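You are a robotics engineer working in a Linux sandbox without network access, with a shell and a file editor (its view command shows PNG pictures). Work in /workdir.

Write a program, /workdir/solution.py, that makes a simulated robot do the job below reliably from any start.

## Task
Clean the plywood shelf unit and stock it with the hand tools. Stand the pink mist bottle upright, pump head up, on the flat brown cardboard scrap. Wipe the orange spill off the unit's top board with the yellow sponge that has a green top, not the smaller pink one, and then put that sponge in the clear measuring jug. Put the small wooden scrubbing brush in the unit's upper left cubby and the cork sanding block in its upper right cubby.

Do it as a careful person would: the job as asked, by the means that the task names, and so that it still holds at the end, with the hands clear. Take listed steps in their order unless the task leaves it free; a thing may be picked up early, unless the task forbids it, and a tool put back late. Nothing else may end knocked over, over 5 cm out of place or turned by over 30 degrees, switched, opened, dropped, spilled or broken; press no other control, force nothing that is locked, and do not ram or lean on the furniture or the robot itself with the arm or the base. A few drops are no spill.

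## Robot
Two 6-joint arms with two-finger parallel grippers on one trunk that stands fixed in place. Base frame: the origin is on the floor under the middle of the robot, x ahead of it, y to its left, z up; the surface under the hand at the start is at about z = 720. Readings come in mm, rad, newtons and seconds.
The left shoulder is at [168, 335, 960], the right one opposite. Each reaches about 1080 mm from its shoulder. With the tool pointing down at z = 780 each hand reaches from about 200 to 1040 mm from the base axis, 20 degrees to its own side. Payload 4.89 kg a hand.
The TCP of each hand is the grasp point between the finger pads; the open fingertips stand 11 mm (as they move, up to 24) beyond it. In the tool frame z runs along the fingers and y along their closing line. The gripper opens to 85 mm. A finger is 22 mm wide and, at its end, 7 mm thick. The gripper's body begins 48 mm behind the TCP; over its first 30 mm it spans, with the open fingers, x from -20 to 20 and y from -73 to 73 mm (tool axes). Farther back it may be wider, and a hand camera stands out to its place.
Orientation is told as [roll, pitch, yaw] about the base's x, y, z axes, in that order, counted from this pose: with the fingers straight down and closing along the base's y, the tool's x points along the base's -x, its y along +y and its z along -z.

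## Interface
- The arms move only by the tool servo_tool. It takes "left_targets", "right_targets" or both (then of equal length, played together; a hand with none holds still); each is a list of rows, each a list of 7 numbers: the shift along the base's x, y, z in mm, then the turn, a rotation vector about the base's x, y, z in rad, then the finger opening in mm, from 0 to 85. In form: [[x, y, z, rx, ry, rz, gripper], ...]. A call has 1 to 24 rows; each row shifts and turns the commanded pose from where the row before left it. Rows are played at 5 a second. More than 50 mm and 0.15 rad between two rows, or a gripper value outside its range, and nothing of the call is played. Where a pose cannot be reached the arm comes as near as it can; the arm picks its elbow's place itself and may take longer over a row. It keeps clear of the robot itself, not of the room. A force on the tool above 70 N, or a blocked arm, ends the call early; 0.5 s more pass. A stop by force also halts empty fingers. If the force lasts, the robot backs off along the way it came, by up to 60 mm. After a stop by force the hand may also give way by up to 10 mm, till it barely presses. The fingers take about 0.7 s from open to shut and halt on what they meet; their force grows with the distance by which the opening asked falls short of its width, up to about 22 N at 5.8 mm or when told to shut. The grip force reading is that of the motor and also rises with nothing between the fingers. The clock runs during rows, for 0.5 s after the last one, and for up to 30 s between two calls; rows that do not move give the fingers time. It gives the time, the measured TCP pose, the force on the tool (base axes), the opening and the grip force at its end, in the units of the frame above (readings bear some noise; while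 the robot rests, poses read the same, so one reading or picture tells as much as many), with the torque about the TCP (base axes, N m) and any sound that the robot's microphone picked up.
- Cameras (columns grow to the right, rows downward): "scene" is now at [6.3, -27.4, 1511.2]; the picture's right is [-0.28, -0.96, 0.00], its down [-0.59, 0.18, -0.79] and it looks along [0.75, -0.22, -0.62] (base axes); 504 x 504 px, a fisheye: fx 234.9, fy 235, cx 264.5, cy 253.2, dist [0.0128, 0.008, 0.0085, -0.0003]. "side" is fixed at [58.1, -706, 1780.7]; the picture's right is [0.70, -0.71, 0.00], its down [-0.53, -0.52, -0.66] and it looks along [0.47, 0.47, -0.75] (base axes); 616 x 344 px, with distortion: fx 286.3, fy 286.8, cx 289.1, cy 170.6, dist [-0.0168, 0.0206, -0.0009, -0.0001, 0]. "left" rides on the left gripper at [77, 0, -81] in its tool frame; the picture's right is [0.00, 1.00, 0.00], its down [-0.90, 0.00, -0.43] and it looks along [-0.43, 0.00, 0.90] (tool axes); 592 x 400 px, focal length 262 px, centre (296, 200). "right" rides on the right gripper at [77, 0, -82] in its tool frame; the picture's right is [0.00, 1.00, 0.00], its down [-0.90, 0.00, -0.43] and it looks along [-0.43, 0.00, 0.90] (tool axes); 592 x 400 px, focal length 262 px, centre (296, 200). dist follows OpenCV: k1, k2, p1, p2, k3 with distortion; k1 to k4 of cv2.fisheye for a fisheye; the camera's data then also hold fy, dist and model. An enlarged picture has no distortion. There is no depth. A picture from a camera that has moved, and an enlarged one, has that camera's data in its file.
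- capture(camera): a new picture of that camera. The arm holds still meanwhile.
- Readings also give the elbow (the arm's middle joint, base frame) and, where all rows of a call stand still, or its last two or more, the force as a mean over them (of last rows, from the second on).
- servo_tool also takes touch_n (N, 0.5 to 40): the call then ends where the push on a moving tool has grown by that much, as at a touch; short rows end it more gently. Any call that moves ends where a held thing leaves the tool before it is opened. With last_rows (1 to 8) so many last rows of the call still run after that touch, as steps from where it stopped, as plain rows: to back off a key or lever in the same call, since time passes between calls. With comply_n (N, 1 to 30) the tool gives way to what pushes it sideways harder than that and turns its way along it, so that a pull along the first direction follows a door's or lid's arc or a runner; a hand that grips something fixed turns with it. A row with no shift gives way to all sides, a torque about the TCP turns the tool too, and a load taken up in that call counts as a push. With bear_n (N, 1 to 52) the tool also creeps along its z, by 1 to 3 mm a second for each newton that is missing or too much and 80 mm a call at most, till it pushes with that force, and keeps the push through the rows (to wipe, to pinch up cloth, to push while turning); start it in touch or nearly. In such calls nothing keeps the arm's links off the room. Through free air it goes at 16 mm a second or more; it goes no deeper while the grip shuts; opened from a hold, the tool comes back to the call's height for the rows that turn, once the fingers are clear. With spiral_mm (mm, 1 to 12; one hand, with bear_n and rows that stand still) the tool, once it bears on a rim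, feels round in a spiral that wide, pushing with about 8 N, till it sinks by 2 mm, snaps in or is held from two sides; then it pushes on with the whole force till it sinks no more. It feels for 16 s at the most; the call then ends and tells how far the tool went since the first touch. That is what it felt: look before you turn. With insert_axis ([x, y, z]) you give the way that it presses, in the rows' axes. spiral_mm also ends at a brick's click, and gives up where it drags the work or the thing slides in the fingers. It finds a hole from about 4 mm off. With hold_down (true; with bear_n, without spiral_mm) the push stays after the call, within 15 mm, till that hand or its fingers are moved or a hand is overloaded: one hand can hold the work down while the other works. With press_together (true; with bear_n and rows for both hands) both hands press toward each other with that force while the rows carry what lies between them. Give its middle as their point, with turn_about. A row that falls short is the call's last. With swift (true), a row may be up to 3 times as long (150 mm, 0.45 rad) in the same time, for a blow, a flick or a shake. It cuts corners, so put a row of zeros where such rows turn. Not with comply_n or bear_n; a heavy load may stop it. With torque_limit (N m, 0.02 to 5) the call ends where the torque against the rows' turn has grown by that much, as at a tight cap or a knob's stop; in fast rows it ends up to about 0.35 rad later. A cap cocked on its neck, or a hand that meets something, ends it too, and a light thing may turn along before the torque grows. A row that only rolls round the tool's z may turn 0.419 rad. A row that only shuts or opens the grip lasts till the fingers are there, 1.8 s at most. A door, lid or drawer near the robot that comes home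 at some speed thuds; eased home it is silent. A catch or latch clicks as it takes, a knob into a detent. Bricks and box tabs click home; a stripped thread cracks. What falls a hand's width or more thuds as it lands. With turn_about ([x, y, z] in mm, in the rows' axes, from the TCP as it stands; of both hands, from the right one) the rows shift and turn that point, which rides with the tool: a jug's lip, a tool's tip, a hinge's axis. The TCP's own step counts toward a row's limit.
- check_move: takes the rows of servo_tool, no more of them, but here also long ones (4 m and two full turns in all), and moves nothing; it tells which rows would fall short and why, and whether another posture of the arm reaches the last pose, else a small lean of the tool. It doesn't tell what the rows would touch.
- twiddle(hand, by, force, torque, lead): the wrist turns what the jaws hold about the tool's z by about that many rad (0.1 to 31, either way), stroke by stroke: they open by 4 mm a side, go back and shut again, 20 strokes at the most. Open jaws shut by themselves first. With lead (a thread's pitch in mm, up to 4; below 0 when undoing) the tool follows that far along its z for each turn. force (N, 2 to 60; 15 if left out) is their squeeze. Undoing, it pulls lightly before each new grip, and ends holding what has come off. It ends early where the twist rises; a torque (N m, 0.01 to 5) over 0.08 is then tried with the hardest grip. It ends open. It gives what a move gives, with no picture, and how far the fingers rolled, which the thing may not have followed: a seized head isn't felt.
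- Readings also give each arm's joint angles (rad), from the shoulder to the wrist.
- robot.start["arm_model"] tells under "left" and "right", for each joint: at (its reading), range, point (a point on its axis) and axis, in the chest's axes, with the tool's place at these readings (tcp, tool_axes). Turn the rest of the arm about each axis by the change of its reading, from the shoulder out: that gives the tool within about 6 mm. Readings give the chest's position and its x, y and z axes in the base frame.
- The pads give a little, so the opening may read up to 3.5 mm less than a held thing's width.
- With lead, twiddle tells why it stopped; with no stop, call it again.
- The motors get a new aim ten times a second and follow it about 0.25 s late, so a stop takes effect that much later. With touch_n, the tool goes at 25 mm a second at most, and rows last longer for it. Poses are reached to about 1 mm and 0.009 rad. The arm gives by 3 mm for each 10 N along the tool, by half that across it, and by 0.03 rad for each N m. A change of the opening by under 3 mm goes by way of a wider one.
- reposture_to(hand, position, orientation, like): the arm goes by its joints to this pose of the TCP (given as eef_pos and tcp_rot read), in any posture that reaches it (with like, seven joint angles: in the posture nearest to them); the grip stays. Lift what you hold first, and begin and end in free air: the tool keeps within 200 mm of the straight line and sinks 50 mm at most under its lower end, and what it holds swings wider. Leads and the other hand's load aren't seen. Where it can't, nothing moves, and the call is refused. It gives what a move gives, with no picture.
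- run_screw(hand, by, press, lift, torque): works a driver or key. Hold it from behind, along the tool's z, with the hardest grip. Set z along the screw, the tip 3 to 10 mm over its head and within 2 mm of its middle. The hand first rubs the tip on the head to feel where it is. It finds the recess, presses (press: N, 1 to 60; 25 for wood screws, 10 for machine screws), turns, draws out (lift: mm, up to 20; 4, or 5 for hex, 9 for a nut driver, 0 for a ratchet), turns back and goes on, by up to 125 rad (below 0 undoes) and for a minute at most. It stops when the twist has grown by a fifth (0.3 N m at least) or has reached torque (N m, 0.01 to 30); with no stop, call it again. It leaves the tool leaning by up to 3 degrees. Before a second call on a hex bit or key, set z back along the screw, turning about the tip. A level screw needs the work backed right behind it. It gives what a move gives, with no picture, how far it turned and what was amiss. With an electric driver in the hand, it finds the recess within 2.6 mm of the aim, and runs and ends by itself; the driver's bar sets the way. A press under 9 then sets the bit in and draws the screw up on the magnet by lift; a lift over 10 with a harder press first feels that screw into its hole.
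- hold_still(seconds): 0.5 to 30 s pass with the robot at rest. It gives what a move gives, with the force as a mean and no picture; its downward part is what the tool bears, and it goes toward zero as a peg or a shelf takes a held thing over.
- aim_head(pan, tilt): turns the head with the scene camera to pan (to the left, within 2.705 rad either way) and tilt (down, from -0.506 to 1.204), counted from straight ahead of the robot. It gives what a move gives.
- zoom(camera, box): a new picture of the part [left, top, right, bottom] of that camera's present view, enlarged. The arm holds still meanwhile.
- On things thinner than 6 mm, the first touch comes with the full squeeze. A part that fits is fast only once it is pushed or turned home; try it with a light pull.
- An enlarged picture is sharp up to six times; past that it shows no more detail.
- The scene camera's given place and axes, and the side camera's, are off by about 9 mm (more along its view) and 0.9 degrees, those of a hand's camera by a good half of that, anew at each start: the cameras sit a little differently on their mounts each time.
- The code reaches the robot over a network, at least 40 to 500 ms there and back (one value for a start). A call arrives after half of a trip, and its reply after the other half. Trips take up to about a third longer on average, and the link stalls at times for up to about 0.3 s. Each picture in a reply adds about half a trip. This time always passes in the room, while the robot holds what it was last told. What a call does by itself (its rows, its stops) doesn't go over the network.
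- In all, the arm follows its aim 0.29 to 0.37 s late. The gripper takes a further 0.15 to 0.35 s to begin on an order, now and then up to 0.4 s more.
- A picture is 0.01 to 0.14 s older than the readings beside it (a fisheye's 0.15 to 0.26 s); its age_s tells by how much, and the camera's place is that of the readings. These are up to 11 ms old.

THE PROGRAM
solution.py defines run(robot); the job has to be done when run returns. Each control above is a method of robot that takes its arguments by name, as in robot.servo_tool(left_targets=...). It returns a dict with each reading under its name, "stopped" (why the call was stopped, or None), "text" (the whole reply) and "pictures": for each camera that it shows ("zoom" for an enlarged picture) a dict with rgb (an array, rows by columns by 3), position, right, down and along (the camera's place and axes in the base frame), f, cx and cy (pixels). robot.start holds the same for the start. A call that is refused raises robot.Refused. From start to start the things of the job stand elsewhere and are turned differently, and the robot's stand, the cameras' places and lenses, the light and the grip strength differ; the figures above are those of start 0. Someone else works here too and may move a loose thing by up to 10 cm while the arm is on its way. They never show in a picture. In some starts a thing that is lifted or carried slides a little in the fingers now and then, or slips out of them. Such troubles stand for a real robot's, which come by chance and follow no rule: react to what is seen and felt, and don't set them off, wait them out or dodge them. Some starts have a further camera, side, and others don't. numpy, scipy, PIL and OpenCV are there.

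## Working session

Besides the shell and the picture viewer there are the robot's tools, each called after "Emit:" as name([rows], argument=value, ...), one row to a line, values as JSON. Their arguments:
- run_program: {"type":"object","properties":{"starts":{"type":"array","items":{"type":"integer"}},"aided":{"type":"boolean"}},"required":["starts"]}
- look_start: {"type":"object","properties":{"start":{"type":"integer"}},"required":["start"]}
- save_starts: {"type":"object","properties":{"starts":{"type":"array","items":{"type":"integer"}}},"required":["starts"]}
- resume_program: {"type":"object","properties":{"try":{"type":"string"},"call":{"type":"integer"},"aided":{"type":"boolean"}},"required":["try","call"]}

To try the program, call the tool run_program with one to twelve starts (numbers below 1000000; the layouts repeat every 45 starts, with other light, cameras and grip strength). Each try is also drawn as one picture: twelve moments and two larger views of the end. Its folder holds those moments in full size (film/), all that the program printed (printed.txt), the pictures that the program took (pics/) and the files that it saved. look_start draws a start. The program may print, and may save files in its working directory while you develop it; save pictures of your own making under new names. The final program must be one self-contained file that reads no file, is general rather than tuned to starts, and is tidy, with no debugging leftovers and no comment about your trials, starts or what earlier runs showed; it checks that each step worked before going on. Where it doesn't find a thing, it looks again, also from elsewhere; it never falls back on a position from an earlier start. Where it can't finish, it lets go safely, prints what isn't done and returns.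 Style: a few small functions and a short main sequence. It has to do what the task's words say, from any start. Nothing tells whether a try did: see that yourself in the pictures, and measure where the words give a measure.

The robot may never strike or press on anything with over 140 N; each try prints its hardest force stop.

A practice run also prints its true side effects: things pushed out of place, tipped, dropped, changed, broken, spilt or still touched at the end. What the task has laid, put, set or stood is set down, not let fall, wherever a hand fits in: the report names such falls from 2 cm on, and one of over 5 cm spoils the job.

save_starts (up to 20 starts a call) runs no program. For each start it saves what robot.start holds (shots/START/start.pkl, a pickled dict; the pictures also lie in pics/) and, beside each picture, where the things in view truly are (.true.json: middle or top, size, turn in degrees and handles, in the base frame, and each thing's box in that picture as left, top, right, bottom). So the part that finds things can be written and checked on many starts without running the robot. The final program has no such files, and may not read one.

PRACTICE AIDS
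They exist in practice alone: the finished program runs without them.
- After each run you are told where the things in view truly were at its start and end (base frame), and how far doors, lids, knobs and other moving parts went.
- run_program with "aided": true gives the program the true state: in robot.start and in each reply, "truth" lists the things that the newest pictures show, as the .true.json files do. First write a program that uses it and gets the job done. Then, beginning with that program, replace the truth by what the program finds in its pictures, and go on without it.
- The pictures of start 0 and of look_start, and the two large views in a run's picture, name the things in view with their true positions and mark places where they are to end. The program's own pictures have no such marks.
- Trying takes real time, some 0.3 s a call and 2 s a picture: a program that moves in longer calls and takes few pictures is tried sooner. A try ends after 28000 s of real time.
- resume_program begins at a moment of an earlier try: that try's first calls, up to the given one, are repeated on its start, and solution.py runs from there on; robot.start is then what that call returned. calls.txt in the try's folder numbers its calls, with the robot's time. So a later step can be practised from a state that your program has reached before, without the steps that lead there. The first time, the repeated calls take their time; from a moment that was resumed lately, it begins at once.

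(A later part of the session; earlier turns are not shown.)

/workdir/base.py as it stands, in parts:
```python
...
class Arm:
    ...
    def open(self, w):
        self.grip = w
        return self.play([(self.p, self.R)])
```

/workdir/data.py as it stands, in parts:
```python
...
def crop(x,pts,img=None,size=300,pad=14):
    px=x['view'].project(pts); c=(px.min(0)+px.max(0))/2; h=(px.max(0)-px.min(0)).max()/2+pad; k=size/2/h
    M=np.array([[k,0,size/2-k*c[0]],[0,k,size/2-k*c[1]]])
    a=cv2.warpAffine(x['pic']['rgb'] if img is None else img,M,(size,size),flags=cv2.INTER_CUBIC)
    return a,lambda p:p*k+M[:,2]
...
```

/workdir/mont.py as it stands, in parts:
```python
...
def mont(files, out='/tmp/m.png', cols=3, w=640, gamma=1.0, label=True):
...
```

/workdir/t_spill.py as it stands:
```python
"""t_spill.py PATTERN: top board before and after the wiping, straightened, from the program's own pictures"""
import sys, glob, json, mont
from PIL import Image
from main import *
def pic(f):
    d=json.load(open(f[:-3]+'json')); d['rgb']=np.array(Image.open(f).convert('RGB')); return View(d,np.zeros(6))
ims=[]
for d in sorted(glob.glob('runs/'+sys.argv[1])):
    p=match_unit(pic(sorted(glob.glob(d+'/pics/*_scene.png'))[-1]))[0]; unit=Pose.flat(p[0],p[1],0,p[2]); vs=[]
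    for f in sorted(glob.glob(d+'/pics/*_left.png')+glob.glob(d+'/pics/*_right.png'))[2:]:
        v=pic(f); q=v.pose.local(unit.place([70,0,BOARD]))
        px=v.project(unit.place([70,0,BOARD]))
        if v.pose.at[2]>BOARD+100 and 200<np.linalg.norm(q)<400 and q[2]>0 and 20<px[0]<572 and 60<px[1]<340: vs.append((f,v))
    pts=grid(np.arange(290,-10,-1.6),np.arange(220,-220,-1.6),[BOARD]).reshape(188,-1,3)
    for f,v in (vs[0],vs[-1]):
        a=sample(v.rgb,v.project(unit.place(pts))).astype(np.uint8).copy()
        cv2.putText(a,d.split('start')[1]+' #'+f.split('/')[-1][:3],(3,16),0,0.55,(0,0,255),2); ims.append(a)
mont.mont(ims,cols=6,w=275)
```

Emit:
run_program(starts=[40,41,42,43,44,182,190,199,205,217], aided=false)

```text
start 40: the program ran to its end; ended at 566 s after 232 calls; force stops 0; side effects: none; picture: runs/046_start40/film.png
truly, at the start (base frame, mm): mist bottle middle [919.0, 181.0, 966.0], turned -91.0 degrees; cardboard scrap middle [459.0, 446.0, 722.0], turned -85.0 degrees; sponge middle [633.0, -142.0, 736.0]; measuring jug middle [431.0, -439.0, 792.0], turned 143.0 degrees; small scrubbing brush middle [486.0, 170.0, 737.0], turned 97.0 degrees; upper left cubby top [990.0, 137.0, 949.0], turned -90.0 degrees; sanding block middle [506.0, -39.0, 735.0], turned -17.0 degrees; upper right cubby top [990.0, -66.0, 949.0], turned -90.0 degrees
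truly, at the end (base frame, mm): mist bottle middle [460.0, 444.0, 778.0], turned 153.0 degrees; cardboard scrap middle [459.0, 446.0, 722.0], turned -85.0 degrees; sponge middle [434.0, -447.0, 771.0]; measuring jug middle [431.0, -439.0, 792.0], turned 143.0 degrees; small scrubbing brush middle [911.0, 136.0, 966.0], turned 0.0 degrees; upper left cubby top [990.0, 137.0, 949.0], turned -90.0 degrees; sanding block middle [919.0, -66.0, 964.0], turned 0.0 degrees; upper right cubby top [990.0, -66.0, 949.0], turned -90.0 degrees
truly, parts that move: mist button slides from 0 (shut) to 5 (open) mm: -0 at the start, -0 to -0 on the way, -0 at the end; plywood drawer slides from 0 (shut) to 190 (open) mm: 0 at the start, 0 to 0 on the way, 0 at the end
The job is done.

start 41: the program ran to its end; ended at 436 s after 176 calls; force stops 0; side effects: none; picture: runs/046_start41/film.png
truly, at the start (base frame, mm): mist bottle middle [734.0, 920.0, 966.0], turned -46.0 degrees; cardboard scrap middle [204.0, 838.0, 722.0], turned 163.0 degrees; sponge middle [459.0, 388.0, 736.0]; measuring jug middle [807.0, 203.0, 792.0], turned 15.0 degrees; small scrubbing brush middle [609.0, 569.0, 737.0], turned 165.0 degrees; upper left cubby top [815.0, 939.0, 949.0], turned -45.0 degrees; sanding block middle [582.0, 463.0, 735.0], turned 135.0 degrees; upper right cubby top [959.0, 795.0, 949.0], turned -45.0 degrees
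truly, at the end (base frame, mm): mist bottle middle [206.0, 841.0, 778.0], turned -169.0 degrees; cardboard scrap middle [204.0, 838.0, 722.0], turned 163.0 degrees; sponge middle [786.0, 199.0, 771.0]; measuring jug middle [807.0, 203.0, 792.0], turned 15.0 degrees; small scrubbing brush middle [758.0, 883.0, 966.0], turned -135.0 degrees; upper left cubby top [815.0, 939.0, 949.0], turned -45.0 degrees; sanding block middle [911.0, 747.0, 964.0], turned 45.0 degrees; upper right cubby top [959.0, 795.0, 949.0], turned -45.0 degrees
truly, parts that move: mist button slides from 0 (shut) to 5 (open) mm: -0 at the start, -0 to -0 on the way, -0 at the end; plywood drawer slides from 0 (shut) to 190 (open) mm: 0 at the start, 0 to 0 on the way, 0 at the end; spray cleaner trigger turns from 0 (shut) to 20 (open) degrees: -0 at the start, -0 to -0 on the way, -0 at the end
The job is done.

start 42: the program ran to its end; ended at 559 s after 218 calls; force stops 0; side effects: none; picture: runs/046_start42/film.png
truly, at the start (base frame, mm): mist bottle middle [969.0, 131.0, 966.0], turned -91.0 degrees; cardboard scrap middle [429.0, 201.0, 722.0], turned 171.0 degrees; sponge middle [377.0, -90.0, 736.0]; measuring jug middle [604.0, -272.0, 792.0], turned 168.0 degrees; small scrubbing brush middle [527.0, 64.0, 737.0], turned -68.0 degrees; upper left cubby top [1040.0, 87.0, 949.0], turned -90.0 degrees; sanding block middle [572.0, -70.0, 735.0], turned -113.0 degrees; upper right cubby top [1040.0, -116.0, 949.0], turned -90.0 degrees
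truly, at the end (base frame, mm): mist bottle middle [428.0, 199.0, 778.0], turned 29.0 degrees; cardboard scrap middle [429.0, 201.0, 722.0], turned 171.0 degrees; sponge middle [608.0, -277.0, 771.0]; measuring jug middle [604.0, -272.0, 792.0], turned 168.0 degrees; small scrubbing brush middle [962.0, 87.0, 966.0], turned -180.0 degrees; upper left cubby top [1040.0, 87.0, 949.0], turned -90.0 degrees; sanding block middle [970.0, -108.0, 964.0], turned 0.0 degrees; upper right cubby top [1040.0, -116.0, 949.0], turned -90.0 degrees
truly, parts that move: mist button slides from 0 (shut) to 5 (open) mm: -0 at the start, -0 to -0 on the way, -0 at the end; plywood drawer slides from 0 (shut) to 190 (open) mm: 0 at the start, 0 to 0 on the way, 0 at the end; spray cleaner trigger turns from 0 (shut) to 20 (open) degrees: -0 at the start, -0 to -0 on the way, -0 at the end
The job is done.

start 43: the program ran to its end; ended at 728 s after 293 calls; force stops 0; side effects: none; picture: runs/046_start43/film.png
truly, at the start (base frame, mm): mist bottle middle [919.0, 181.0, 966.0], turned -91.0 degrees; cardboard scrap middle [506.0, 249.0, 722.0], turned 85.0 degrees; sponge middle [504.0, 62.0, 736.0]; measuring jug middle [600.0, -144.0, 792.0], turned -59.0 degrees; small scrubbing brush middle [407.0, 129.0, 737.0], turned -105.0 degrees; upper left cubby top [990.0, 137.0, 949.0], turned -90.0 degrees; sanding block middle [383.0, 3.0, 735.0], turned 155.0 degrees; upper right cubby top [990.0, -66.0, 949.0], turned -90.0 degrees
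truly, at the end (base frame, mm): mist bottle middle [506.0, 249.0, 778.0], turned -82.0 degrees; cardboard scrap middle [506.0, 249.0, 722.0], turned 85.0 degrees; sponge middle [602.0, -128.0, 772.0]; measuring jug middle [600.0, -144.0, 792.0], turned -59.0 degrees; small scrubbing brush middle [910.0, 138.0, 966.0], turned -180.0 degrees; upper left cubby top [990.0, 137.0, 949.0], turned -90.0 degrees; sanding block middle [924.0, -65.0, 964.0], turned 180.0 degrees; upper right cubby top [990.0, -66.0, 949.0], turned -90.0 degrees
truly, parts that move: mist button slides from 0 (shut) to 5 (open) mm: -0 at the start, -0 to -0 on the way, -0 at the end; plywood drawer slides from 0 (shut) to 190 (open) mm: 0 at the start, 0 to 0 on the way, 0 at the end
Trouble: the left arm didn't arrive (stopped in row 18 (left hand): the held thing left the tool; the commanded pose is now the measured one)
The job is done.

start 44: the program ran to its end; ended at 505 s after 197 calls; force stops 0; side effects: none; picture: runs/046_start44/film.png
truly, at the start (base frame, mm): mist bottle middle [663.0, 778.0, 966.0], turned -46.0 degrees; cardboard scrap middle [516.0, 492.0, 722.0], turned 59.0 degrees; sponge middle [499.0, 152.0, 736.0]; measuring jug middle [683.0, 295.0, 792.0], turned -133.0 degrees; small scrubbing brush middle [390.0, 457.0, 737.0], turned 1.0 degrees; upper left cubby top [744.0, 797.0, 949.0], turned -45.0 degrees; sanding block middle [459.0, 292.0, 735.0], turned -145.0 degrees; upper right cubby top [888.0, 654.0, 949.0], turned -45.0 degrees
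truly, at the end (base frame, mm): mist bottle middle [517.0, 495.0, 778.0], turned 129.0 degrees; cardboard scrap middle [516.0, 492.0, 722.0], turned 59.0 degrees; sponge middle [688.0, 303.0, 771.0]; measuring jug middle [683.0, 295.0, 792.0], turned -133.0 degrees; small scrubbing brush middle [691.0, 746.0, 966.0], turned -135.0 degrees; upper left cubby top [744.0, 797.0, 949.0], turned -45.0 degrees; sanding block middle [840.0, 606.0, 964.0], turned 45.0 degrees; upper right cubby top [888.0, 654.0, 949.0], turned -45.0 degrees
truly, parts that move: mist button slides from 0 (shut) to 5 (open) mm: -0 at the start, -0 to -0 on the way, -0 at the end; plywood drawer slides from 0 (shut) to 190 (open) mm: 0 at the start, 0 to 0 on the way, 0 at the end
The job is done.

start 182: the program ran to its end; ended at 605 s after 254 calls; force stops 0; side effects: none; picture: runs/046_start182/film.png
truly, at the start (base frame, mm): mist bottle middle [969.0, 131.0, 966.0], turned -91.0 degrees; cardboard scrap middle [725.0, 279.0, 722.0], turned 157.0 degrees; sponge middle [563.0, -127.0, 736.0]; measuring jug middle [534.0, -506.0, 792.0], turned -106.0 degrees; small scrubbing brush middle [620.0, 92.0, 737.0], turned -112.0 degrees; upper left cubby top [1040.0, 87.0, 949.0], turned -90.0 degrees; sanding block middle [415.0, -26.0, 735.0], turned 163.0 degrees; upper right cubby top [1040.0, -116.0, 949.0], turned -90.0 degrees
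truly, at the end (base frame, mm): mist bottle middle [729.0, 280.0, 778.0], turned 78.0 degrees; cardboard scrap middle [725.0, 279.0, 722.0], turned 157.0 degrees; sponge middle [534.0, -491.0, 771.0]; measuring jug middle [534.0, -506.0, 792.0], turned -106.0 degrees; small scrubbing brush middle [963.0, 89.0, 966.0], turned -180.0 degrees; upper left cubby top [1040.0, 87.0, 949.0], turned -90.0 degrees; sanding block middle [972.0, -115.0, 964.0], turned 0.0 degrees; upper right cubby top [1040.0, -116.0, 949.0], turned -90.0 degrees
truly, parts that move: mist button slides from 0 (shut) to 5 (open) mm: -0 at the start, -0 to -0 on the way, -0 at the end; plywood drawer slides from 0 (shut) to 190 (open) mm: 0 at the start, 0 to 0 on the way, 0 at the end; spray cleaner trigger turns from 0 (shut) to 20 (open) degrees: -0 at the start, -0 to -0 on the way, -0 at the end
Trouble: withdrawing the hand: stopped in row 8 (left hand): the held thing left the tool; the commanded pose is now the measured one
Trouble: the left arm didn't arrive (stopped in row 21 (left hand): the held thing left the tool; the commanded pose is now the measured one)
The job is done.

start 190: the program ran to its end; ended at 590 s after 238 calls; force stops 0; side effects: none; picture: runs/046_start190/film.png
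truly, at the start (base frame, mm): mist bottle middle [969.0, 131.0, 966.0], turned -91.0 degrees; cardboard scrap middle [751.0, 265.0, 722.0], turned 95.0 degrees; sponge middle [651.0, -131.0, 736.0]; measuring jug middle [482.0, -518.0, 792.0], turned 142.0 degrees; small scrubbing brush middle [452.0, 23.0, 737.0], turned -133.0 degrees; upper left cubby top [1040.0, 87.0, 949.0], turned -90.0 degrees; sanding block middle [463.0, -162.0, 735.0], turned -60.0 degrees; upper right cubby top [1040.0, -116.0, 949.0], turned -90.0 degrees
truly, at the end (base frame, mm): mist bottle middle [751.0, 264.0, 778.0], turned 77.0 degrees; cardboard scrap middle [751.0, 265.0, 722.0], turned 95.0 degrees; sponge middle [488.0, -524.0, 771.0]; measuring jug middle [482.0, -518.0, 792.0], turned 142.0 degrees; small scrubbing brush middle [964.0, 90.0, 966.0], turned 0.0 degrees; upper left cubby top [1040.0, 87.0, 949.0], turned -90.0 degrees; sanding block middle [972.0, -115.0, 964.0], turned 180.0 degrees; upper right cubby top [1040.0, -116.0, 949.0], turned -90.0 degrees
truly, parts that move: mist button slides from 0 (shut) to 5 (open) mm: -0 at the start, -0 to -0 on the way, -0 at the end; plywood drawer slides from 0 (shut) to 190 (open) mm: 0 at the start, 0 to 0 on the way, 0 at the end; spray cleaner trigger turns from 0 (shut) to 20 (open) degrees: -0 at the start, -0 to -0 on the way, -0 at the end
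The job is done.

start 199: the program ran to its end; ended at 853 s after 352 calls; force stops 0; side effects: none; picture: runs/046_start199/film.png
truly, at the start (base frame, mm): mist bottle middle [919.0, 181.0, 966.0], turned -91.0 degrees; cardboard scrap middle [628.0, 205.0, 722.0], turned 132.0 degrees; sponge middle [447.0, -126.0, 736.0]; measuring jug middle [490.0, -387.0, 792.0], turned -174.0 degrees; small scrubbing brush middle [437.0, 148.0, 737.0], turned 73.0 degrees; upper left cubby top [990.0, 137.0, 949.0], turned -90.0 degrees; sanding block middle [522.0, 16.0, 735.0], turned 52.0 degrees; upper right cubby top [990.0, -66.0, 949.0], turned -90.0 degrees
truly, at the end (base frame, mm): mist bottle middle [628.0, 207.0, 778.0], turned 70.0 degrees; cardboard scrap middle [628.0, 205.0, 722.0], turned 132.0 degrees; sponge middle [502.0, -378.0, 771.0]; measuring jug middle [490.0, -387.0, 792.0], turned -174.0 degrees; small scrubbing brush middle [910.0, 137.0, 966.0], turned 0.0 degrees; upper left cubby top [990.0, 137.0, 949.0], turned -90.0 degrees; sanding block middle [920.0, -66.0, 964.0], turned 1.0 degrees; upper right cubby top [990.0, -66.0, 949.0], turned -90.0 degrees
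truly, parts that move: mist button slides from 0 (shut) to 5 (open) mm: -0 at the start, -0 to -0 on the way, -0 at the end; plywood drawer slides from 0 (shut) to 190 (open) mm: 0 at the start, 0 to 0 on the way, 0 at the end; spray cleaner trigger turns from 0 (shut) to 20 (open) degrees: -0 at the start, -0 to -0 on the way, -0 at the end
Trouble: withdrawing the hand: stopped in row 13 (left hand): the held thing left the tool; the commanded pose is now the measured one
Trouble: the left arm didn't arrive (stopped in row 10 (left hand): the held thing left the tool; the commanded pose is now the measured one)
Trouble: the block has left the fingers
The job is done.

start 205: the program ran to its end; ended at 855 s after 351 calls; force stops 0; side effects: none; picture: runs/046_start205/film.png
truly, at the start (base frame, mm): mist bottle middle [969.0, 131.0, 966.0], turned -91.0 degrees; cardboard scrap middle [390.0, 387.0, 722.0], turned 40.0 degrees; sponge middle [369.0, -105.0, 736.0]; measuring jug middle [398.0, -410.0, 792.0], turned -88.0 degrees; small scrubbing brush middle [538.0, 67.0, 737.0], turned 114.0 degrees; upper left cubby top [1040.0, 87.0, 949.0], turned -90.0 degrees; sanding block middle [615.0, -72.0, 735.0], turned 29.0 degrees; upper right cubby top [1040.0, -116.0, 949.0], turned -90.0 degrees
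truly, at the end (base frame, mm): mist bottle middle [390.0, 387.0, 778.0], turned 25.0 degrees; cardboard scrap middle [390.0, 387.0, 722.0], turned 40.0 degrees; sponge middle [392.0, -406.0, 772.0]; measuring jug middle [398.0, -410.0, 792.0], turned -88.0 degrees; small scrubbing brush middle [961.0, 88.0, 966.0], turned 0.0 degrees; upper left cubby top [1040.0, 87.0, 949.0], turned -90.0 degrees; sanding block middle [969.0, -107.0, 964.0], turned -180.0 degrees; upper right cubby top [1040.0, -116.0, 949.0], turned -90.0 degrees
truly, parts that move: mist button slides from 0 (shut) to 5 (open) mm: -0 at the start, -0 to -0 on the way, -0 at the end; plywood drawer slides from 0 (shut) to 190 (open) mm: 0 at the start, 0 to 0 on the way, 0 at the end
Trouble: withdrawing the hand: stopped in row 13 (left hand): the held thing left the tool; the commanded pose is now the measured one
Trouble: the right arm didn't arrive (stopped in row 22 (right hand): the held thing left the tool; the commanded pose is now the measured one)
The job is done.

start 217: the program ran to its end; ended at 447 s after 177 calls; force stops 0; side effects: none; picture: runs/046_start217/film.png
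truly, at the start (base frame, mm): mist bottle middle [592.0, 778.0, 966.0], turned -46.0 degrees; cardboard scrap middle [306.0, 691.0, 722.0], turned 109.0 degrees; sponge middle [436.0, 296.0, 736.0]; measuring jug middle [632.0, 52.0, 792.0], turned 2.0 degrees; small scrubbing brush middle [315.0, 453.0, 737.0], turned 92.0 degrees; upper left cubby top [673.0, 797.0, 949.0], turned -45.0 degrees; sanding block middle [444.0, 475.0, 735.0], turned -37.0 degrees; upper right cubby top [817.0, 654.0, 949.0], turned -45.0 degrees
truly, at the end (base frame, mm): mist bottle middle [305.0, 693.0, 778.0], turned -162.0 degrees; cardboard scrap middle [306.0, 691.0, 722.0], turned 109.0 degrees; sponge middle [614.0, 53.0, 771.0]; measuring jug middle [632.0, 52.0, 792.0], turned 2.0 degrees; small scrubbing brush middle [619.0, 744.0, 966.0], turned 46.0 degrees; upper left cubby top [673.0, 797.0, 949.0], turned -45.0 degrees; sanding block middle [769.0, 608.0, 964.0], turned -135.0 degrees; upper right cubby top [817.0, 654.0, 949.0], turned -45.0 degrees
truly, parts that move: mist button slides from 0 (shut) to 5 (open) mm: -0 at the start, -0 to -0 on the way, -0 at the end; plywood drawer slides from 0 (shut) to 190 (open) mm: 0 at the start, 0 to 0 on the way, 0 at the end; spray cleaner trigger turns from 0 (shut) to 20 (open) degrees: -0 at the start, -0 to -0 on the way, -0 at the end
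The job is done.
```

```bash
cd /workdir; OMP_NUM_THREADS=1 python -W ignore t_spill.py '046_*'; ls runs | tail -11
```

```text
045_start37
046_start182
046_start190
046_start199
046_start205
046_start217
046_start40
046_start41
046_start42
046_start43
046_start44
```

View /tmp/m.png

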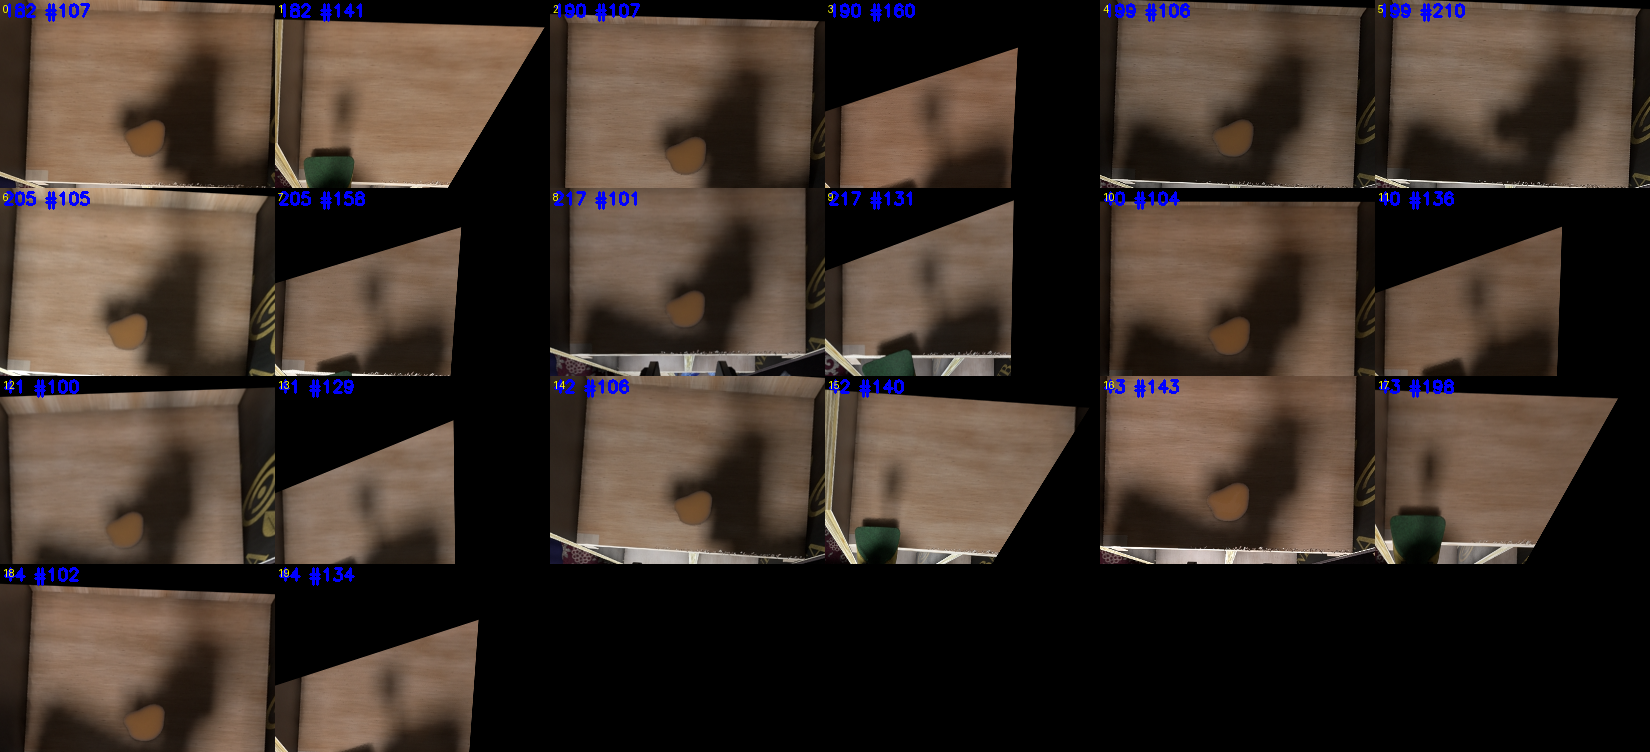

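```bash
cd /workdir; cmp solution.py runs/046_start40/solution.py && echo "solution.py is the version tried"; grep -n "open(\|pickle\|truth\|/workdir\|imwrite\|\.save(" solution.py; grep -c "left the" runs/046_*/printed.txt; python - <<'E'
import glob, numpy as np, mont
from PIL import Image
ims=[np.array(Image.open(f).convert('RGB').crop((110,680,530,960))) for f in sorted(glob.glob('runs/046_*/film.png'))]
mont.mont(ims,cols=4,w=460,gamma=0.75)
E
```

```text
solution.py is the version tried
runs/046_start182/printed.txt:2
runs/046_start190/printed.txt:0
runs/046_start199/printed.txt:3
runs/046_start205/printed.txt:2
runs/046_start217/printed.txt:0
runs/046_start40/printed.txt:0
runs/046_start41/printed.txt:0
runs/046_start42/printed.txt:0
runs/046_start43/printed.txt:1
runs/046_start44/printed.txt:0
```

View /tmp/m.png

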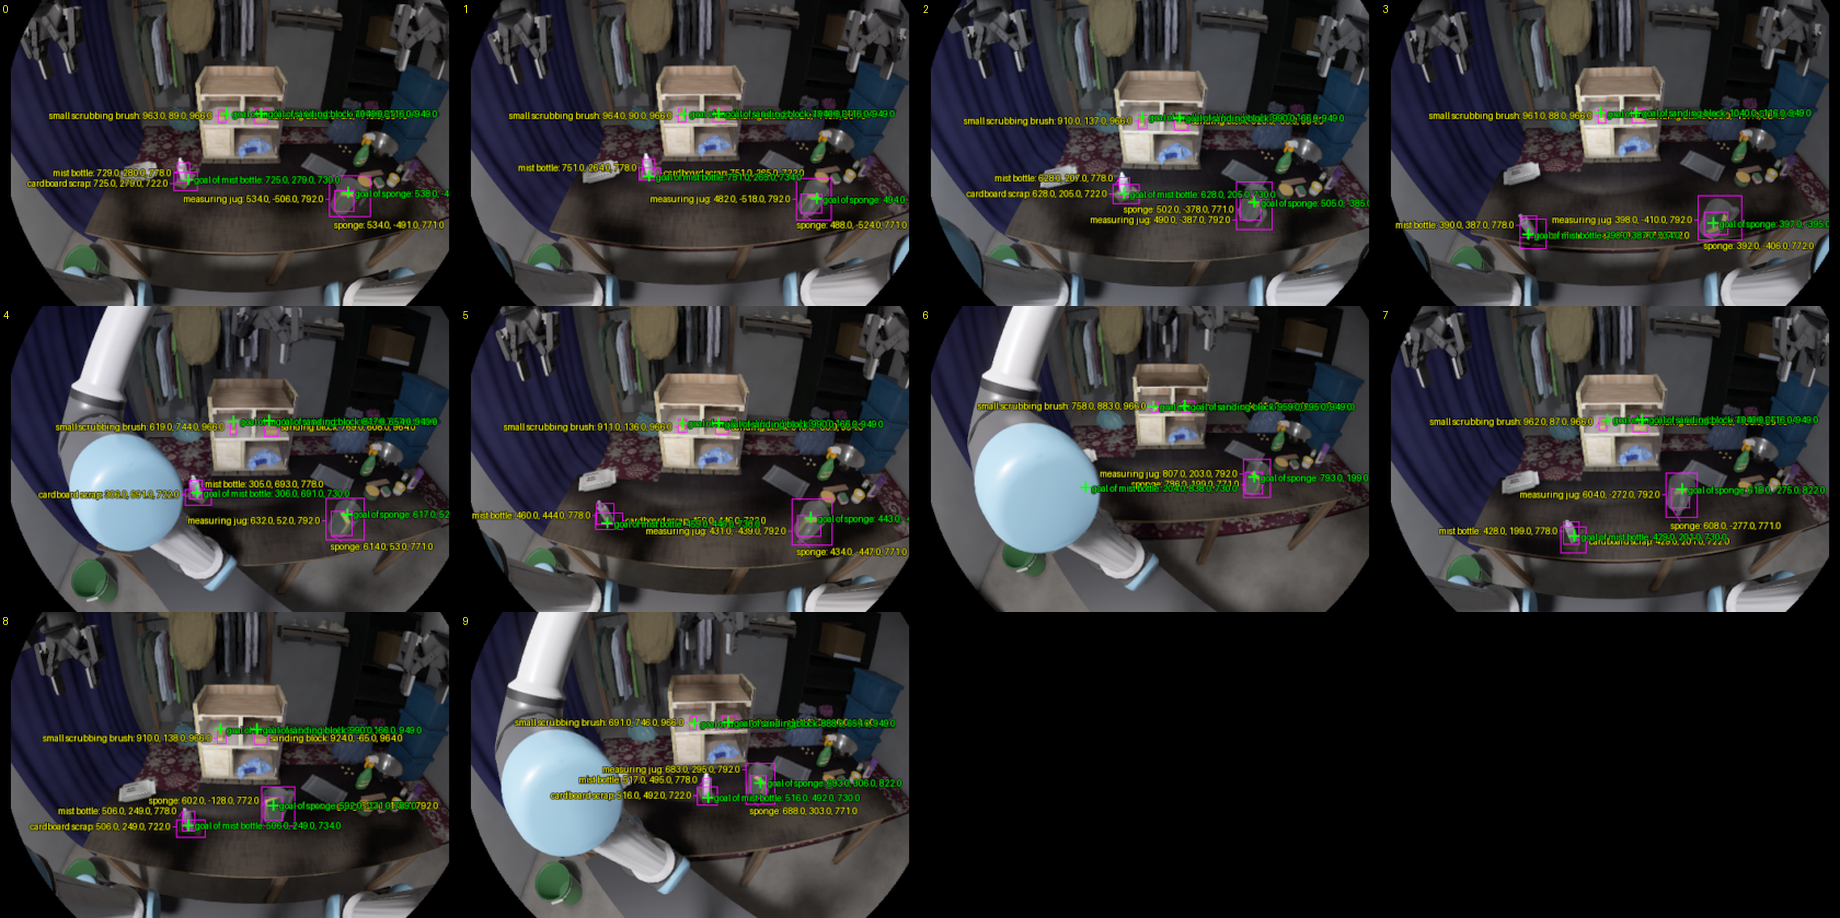

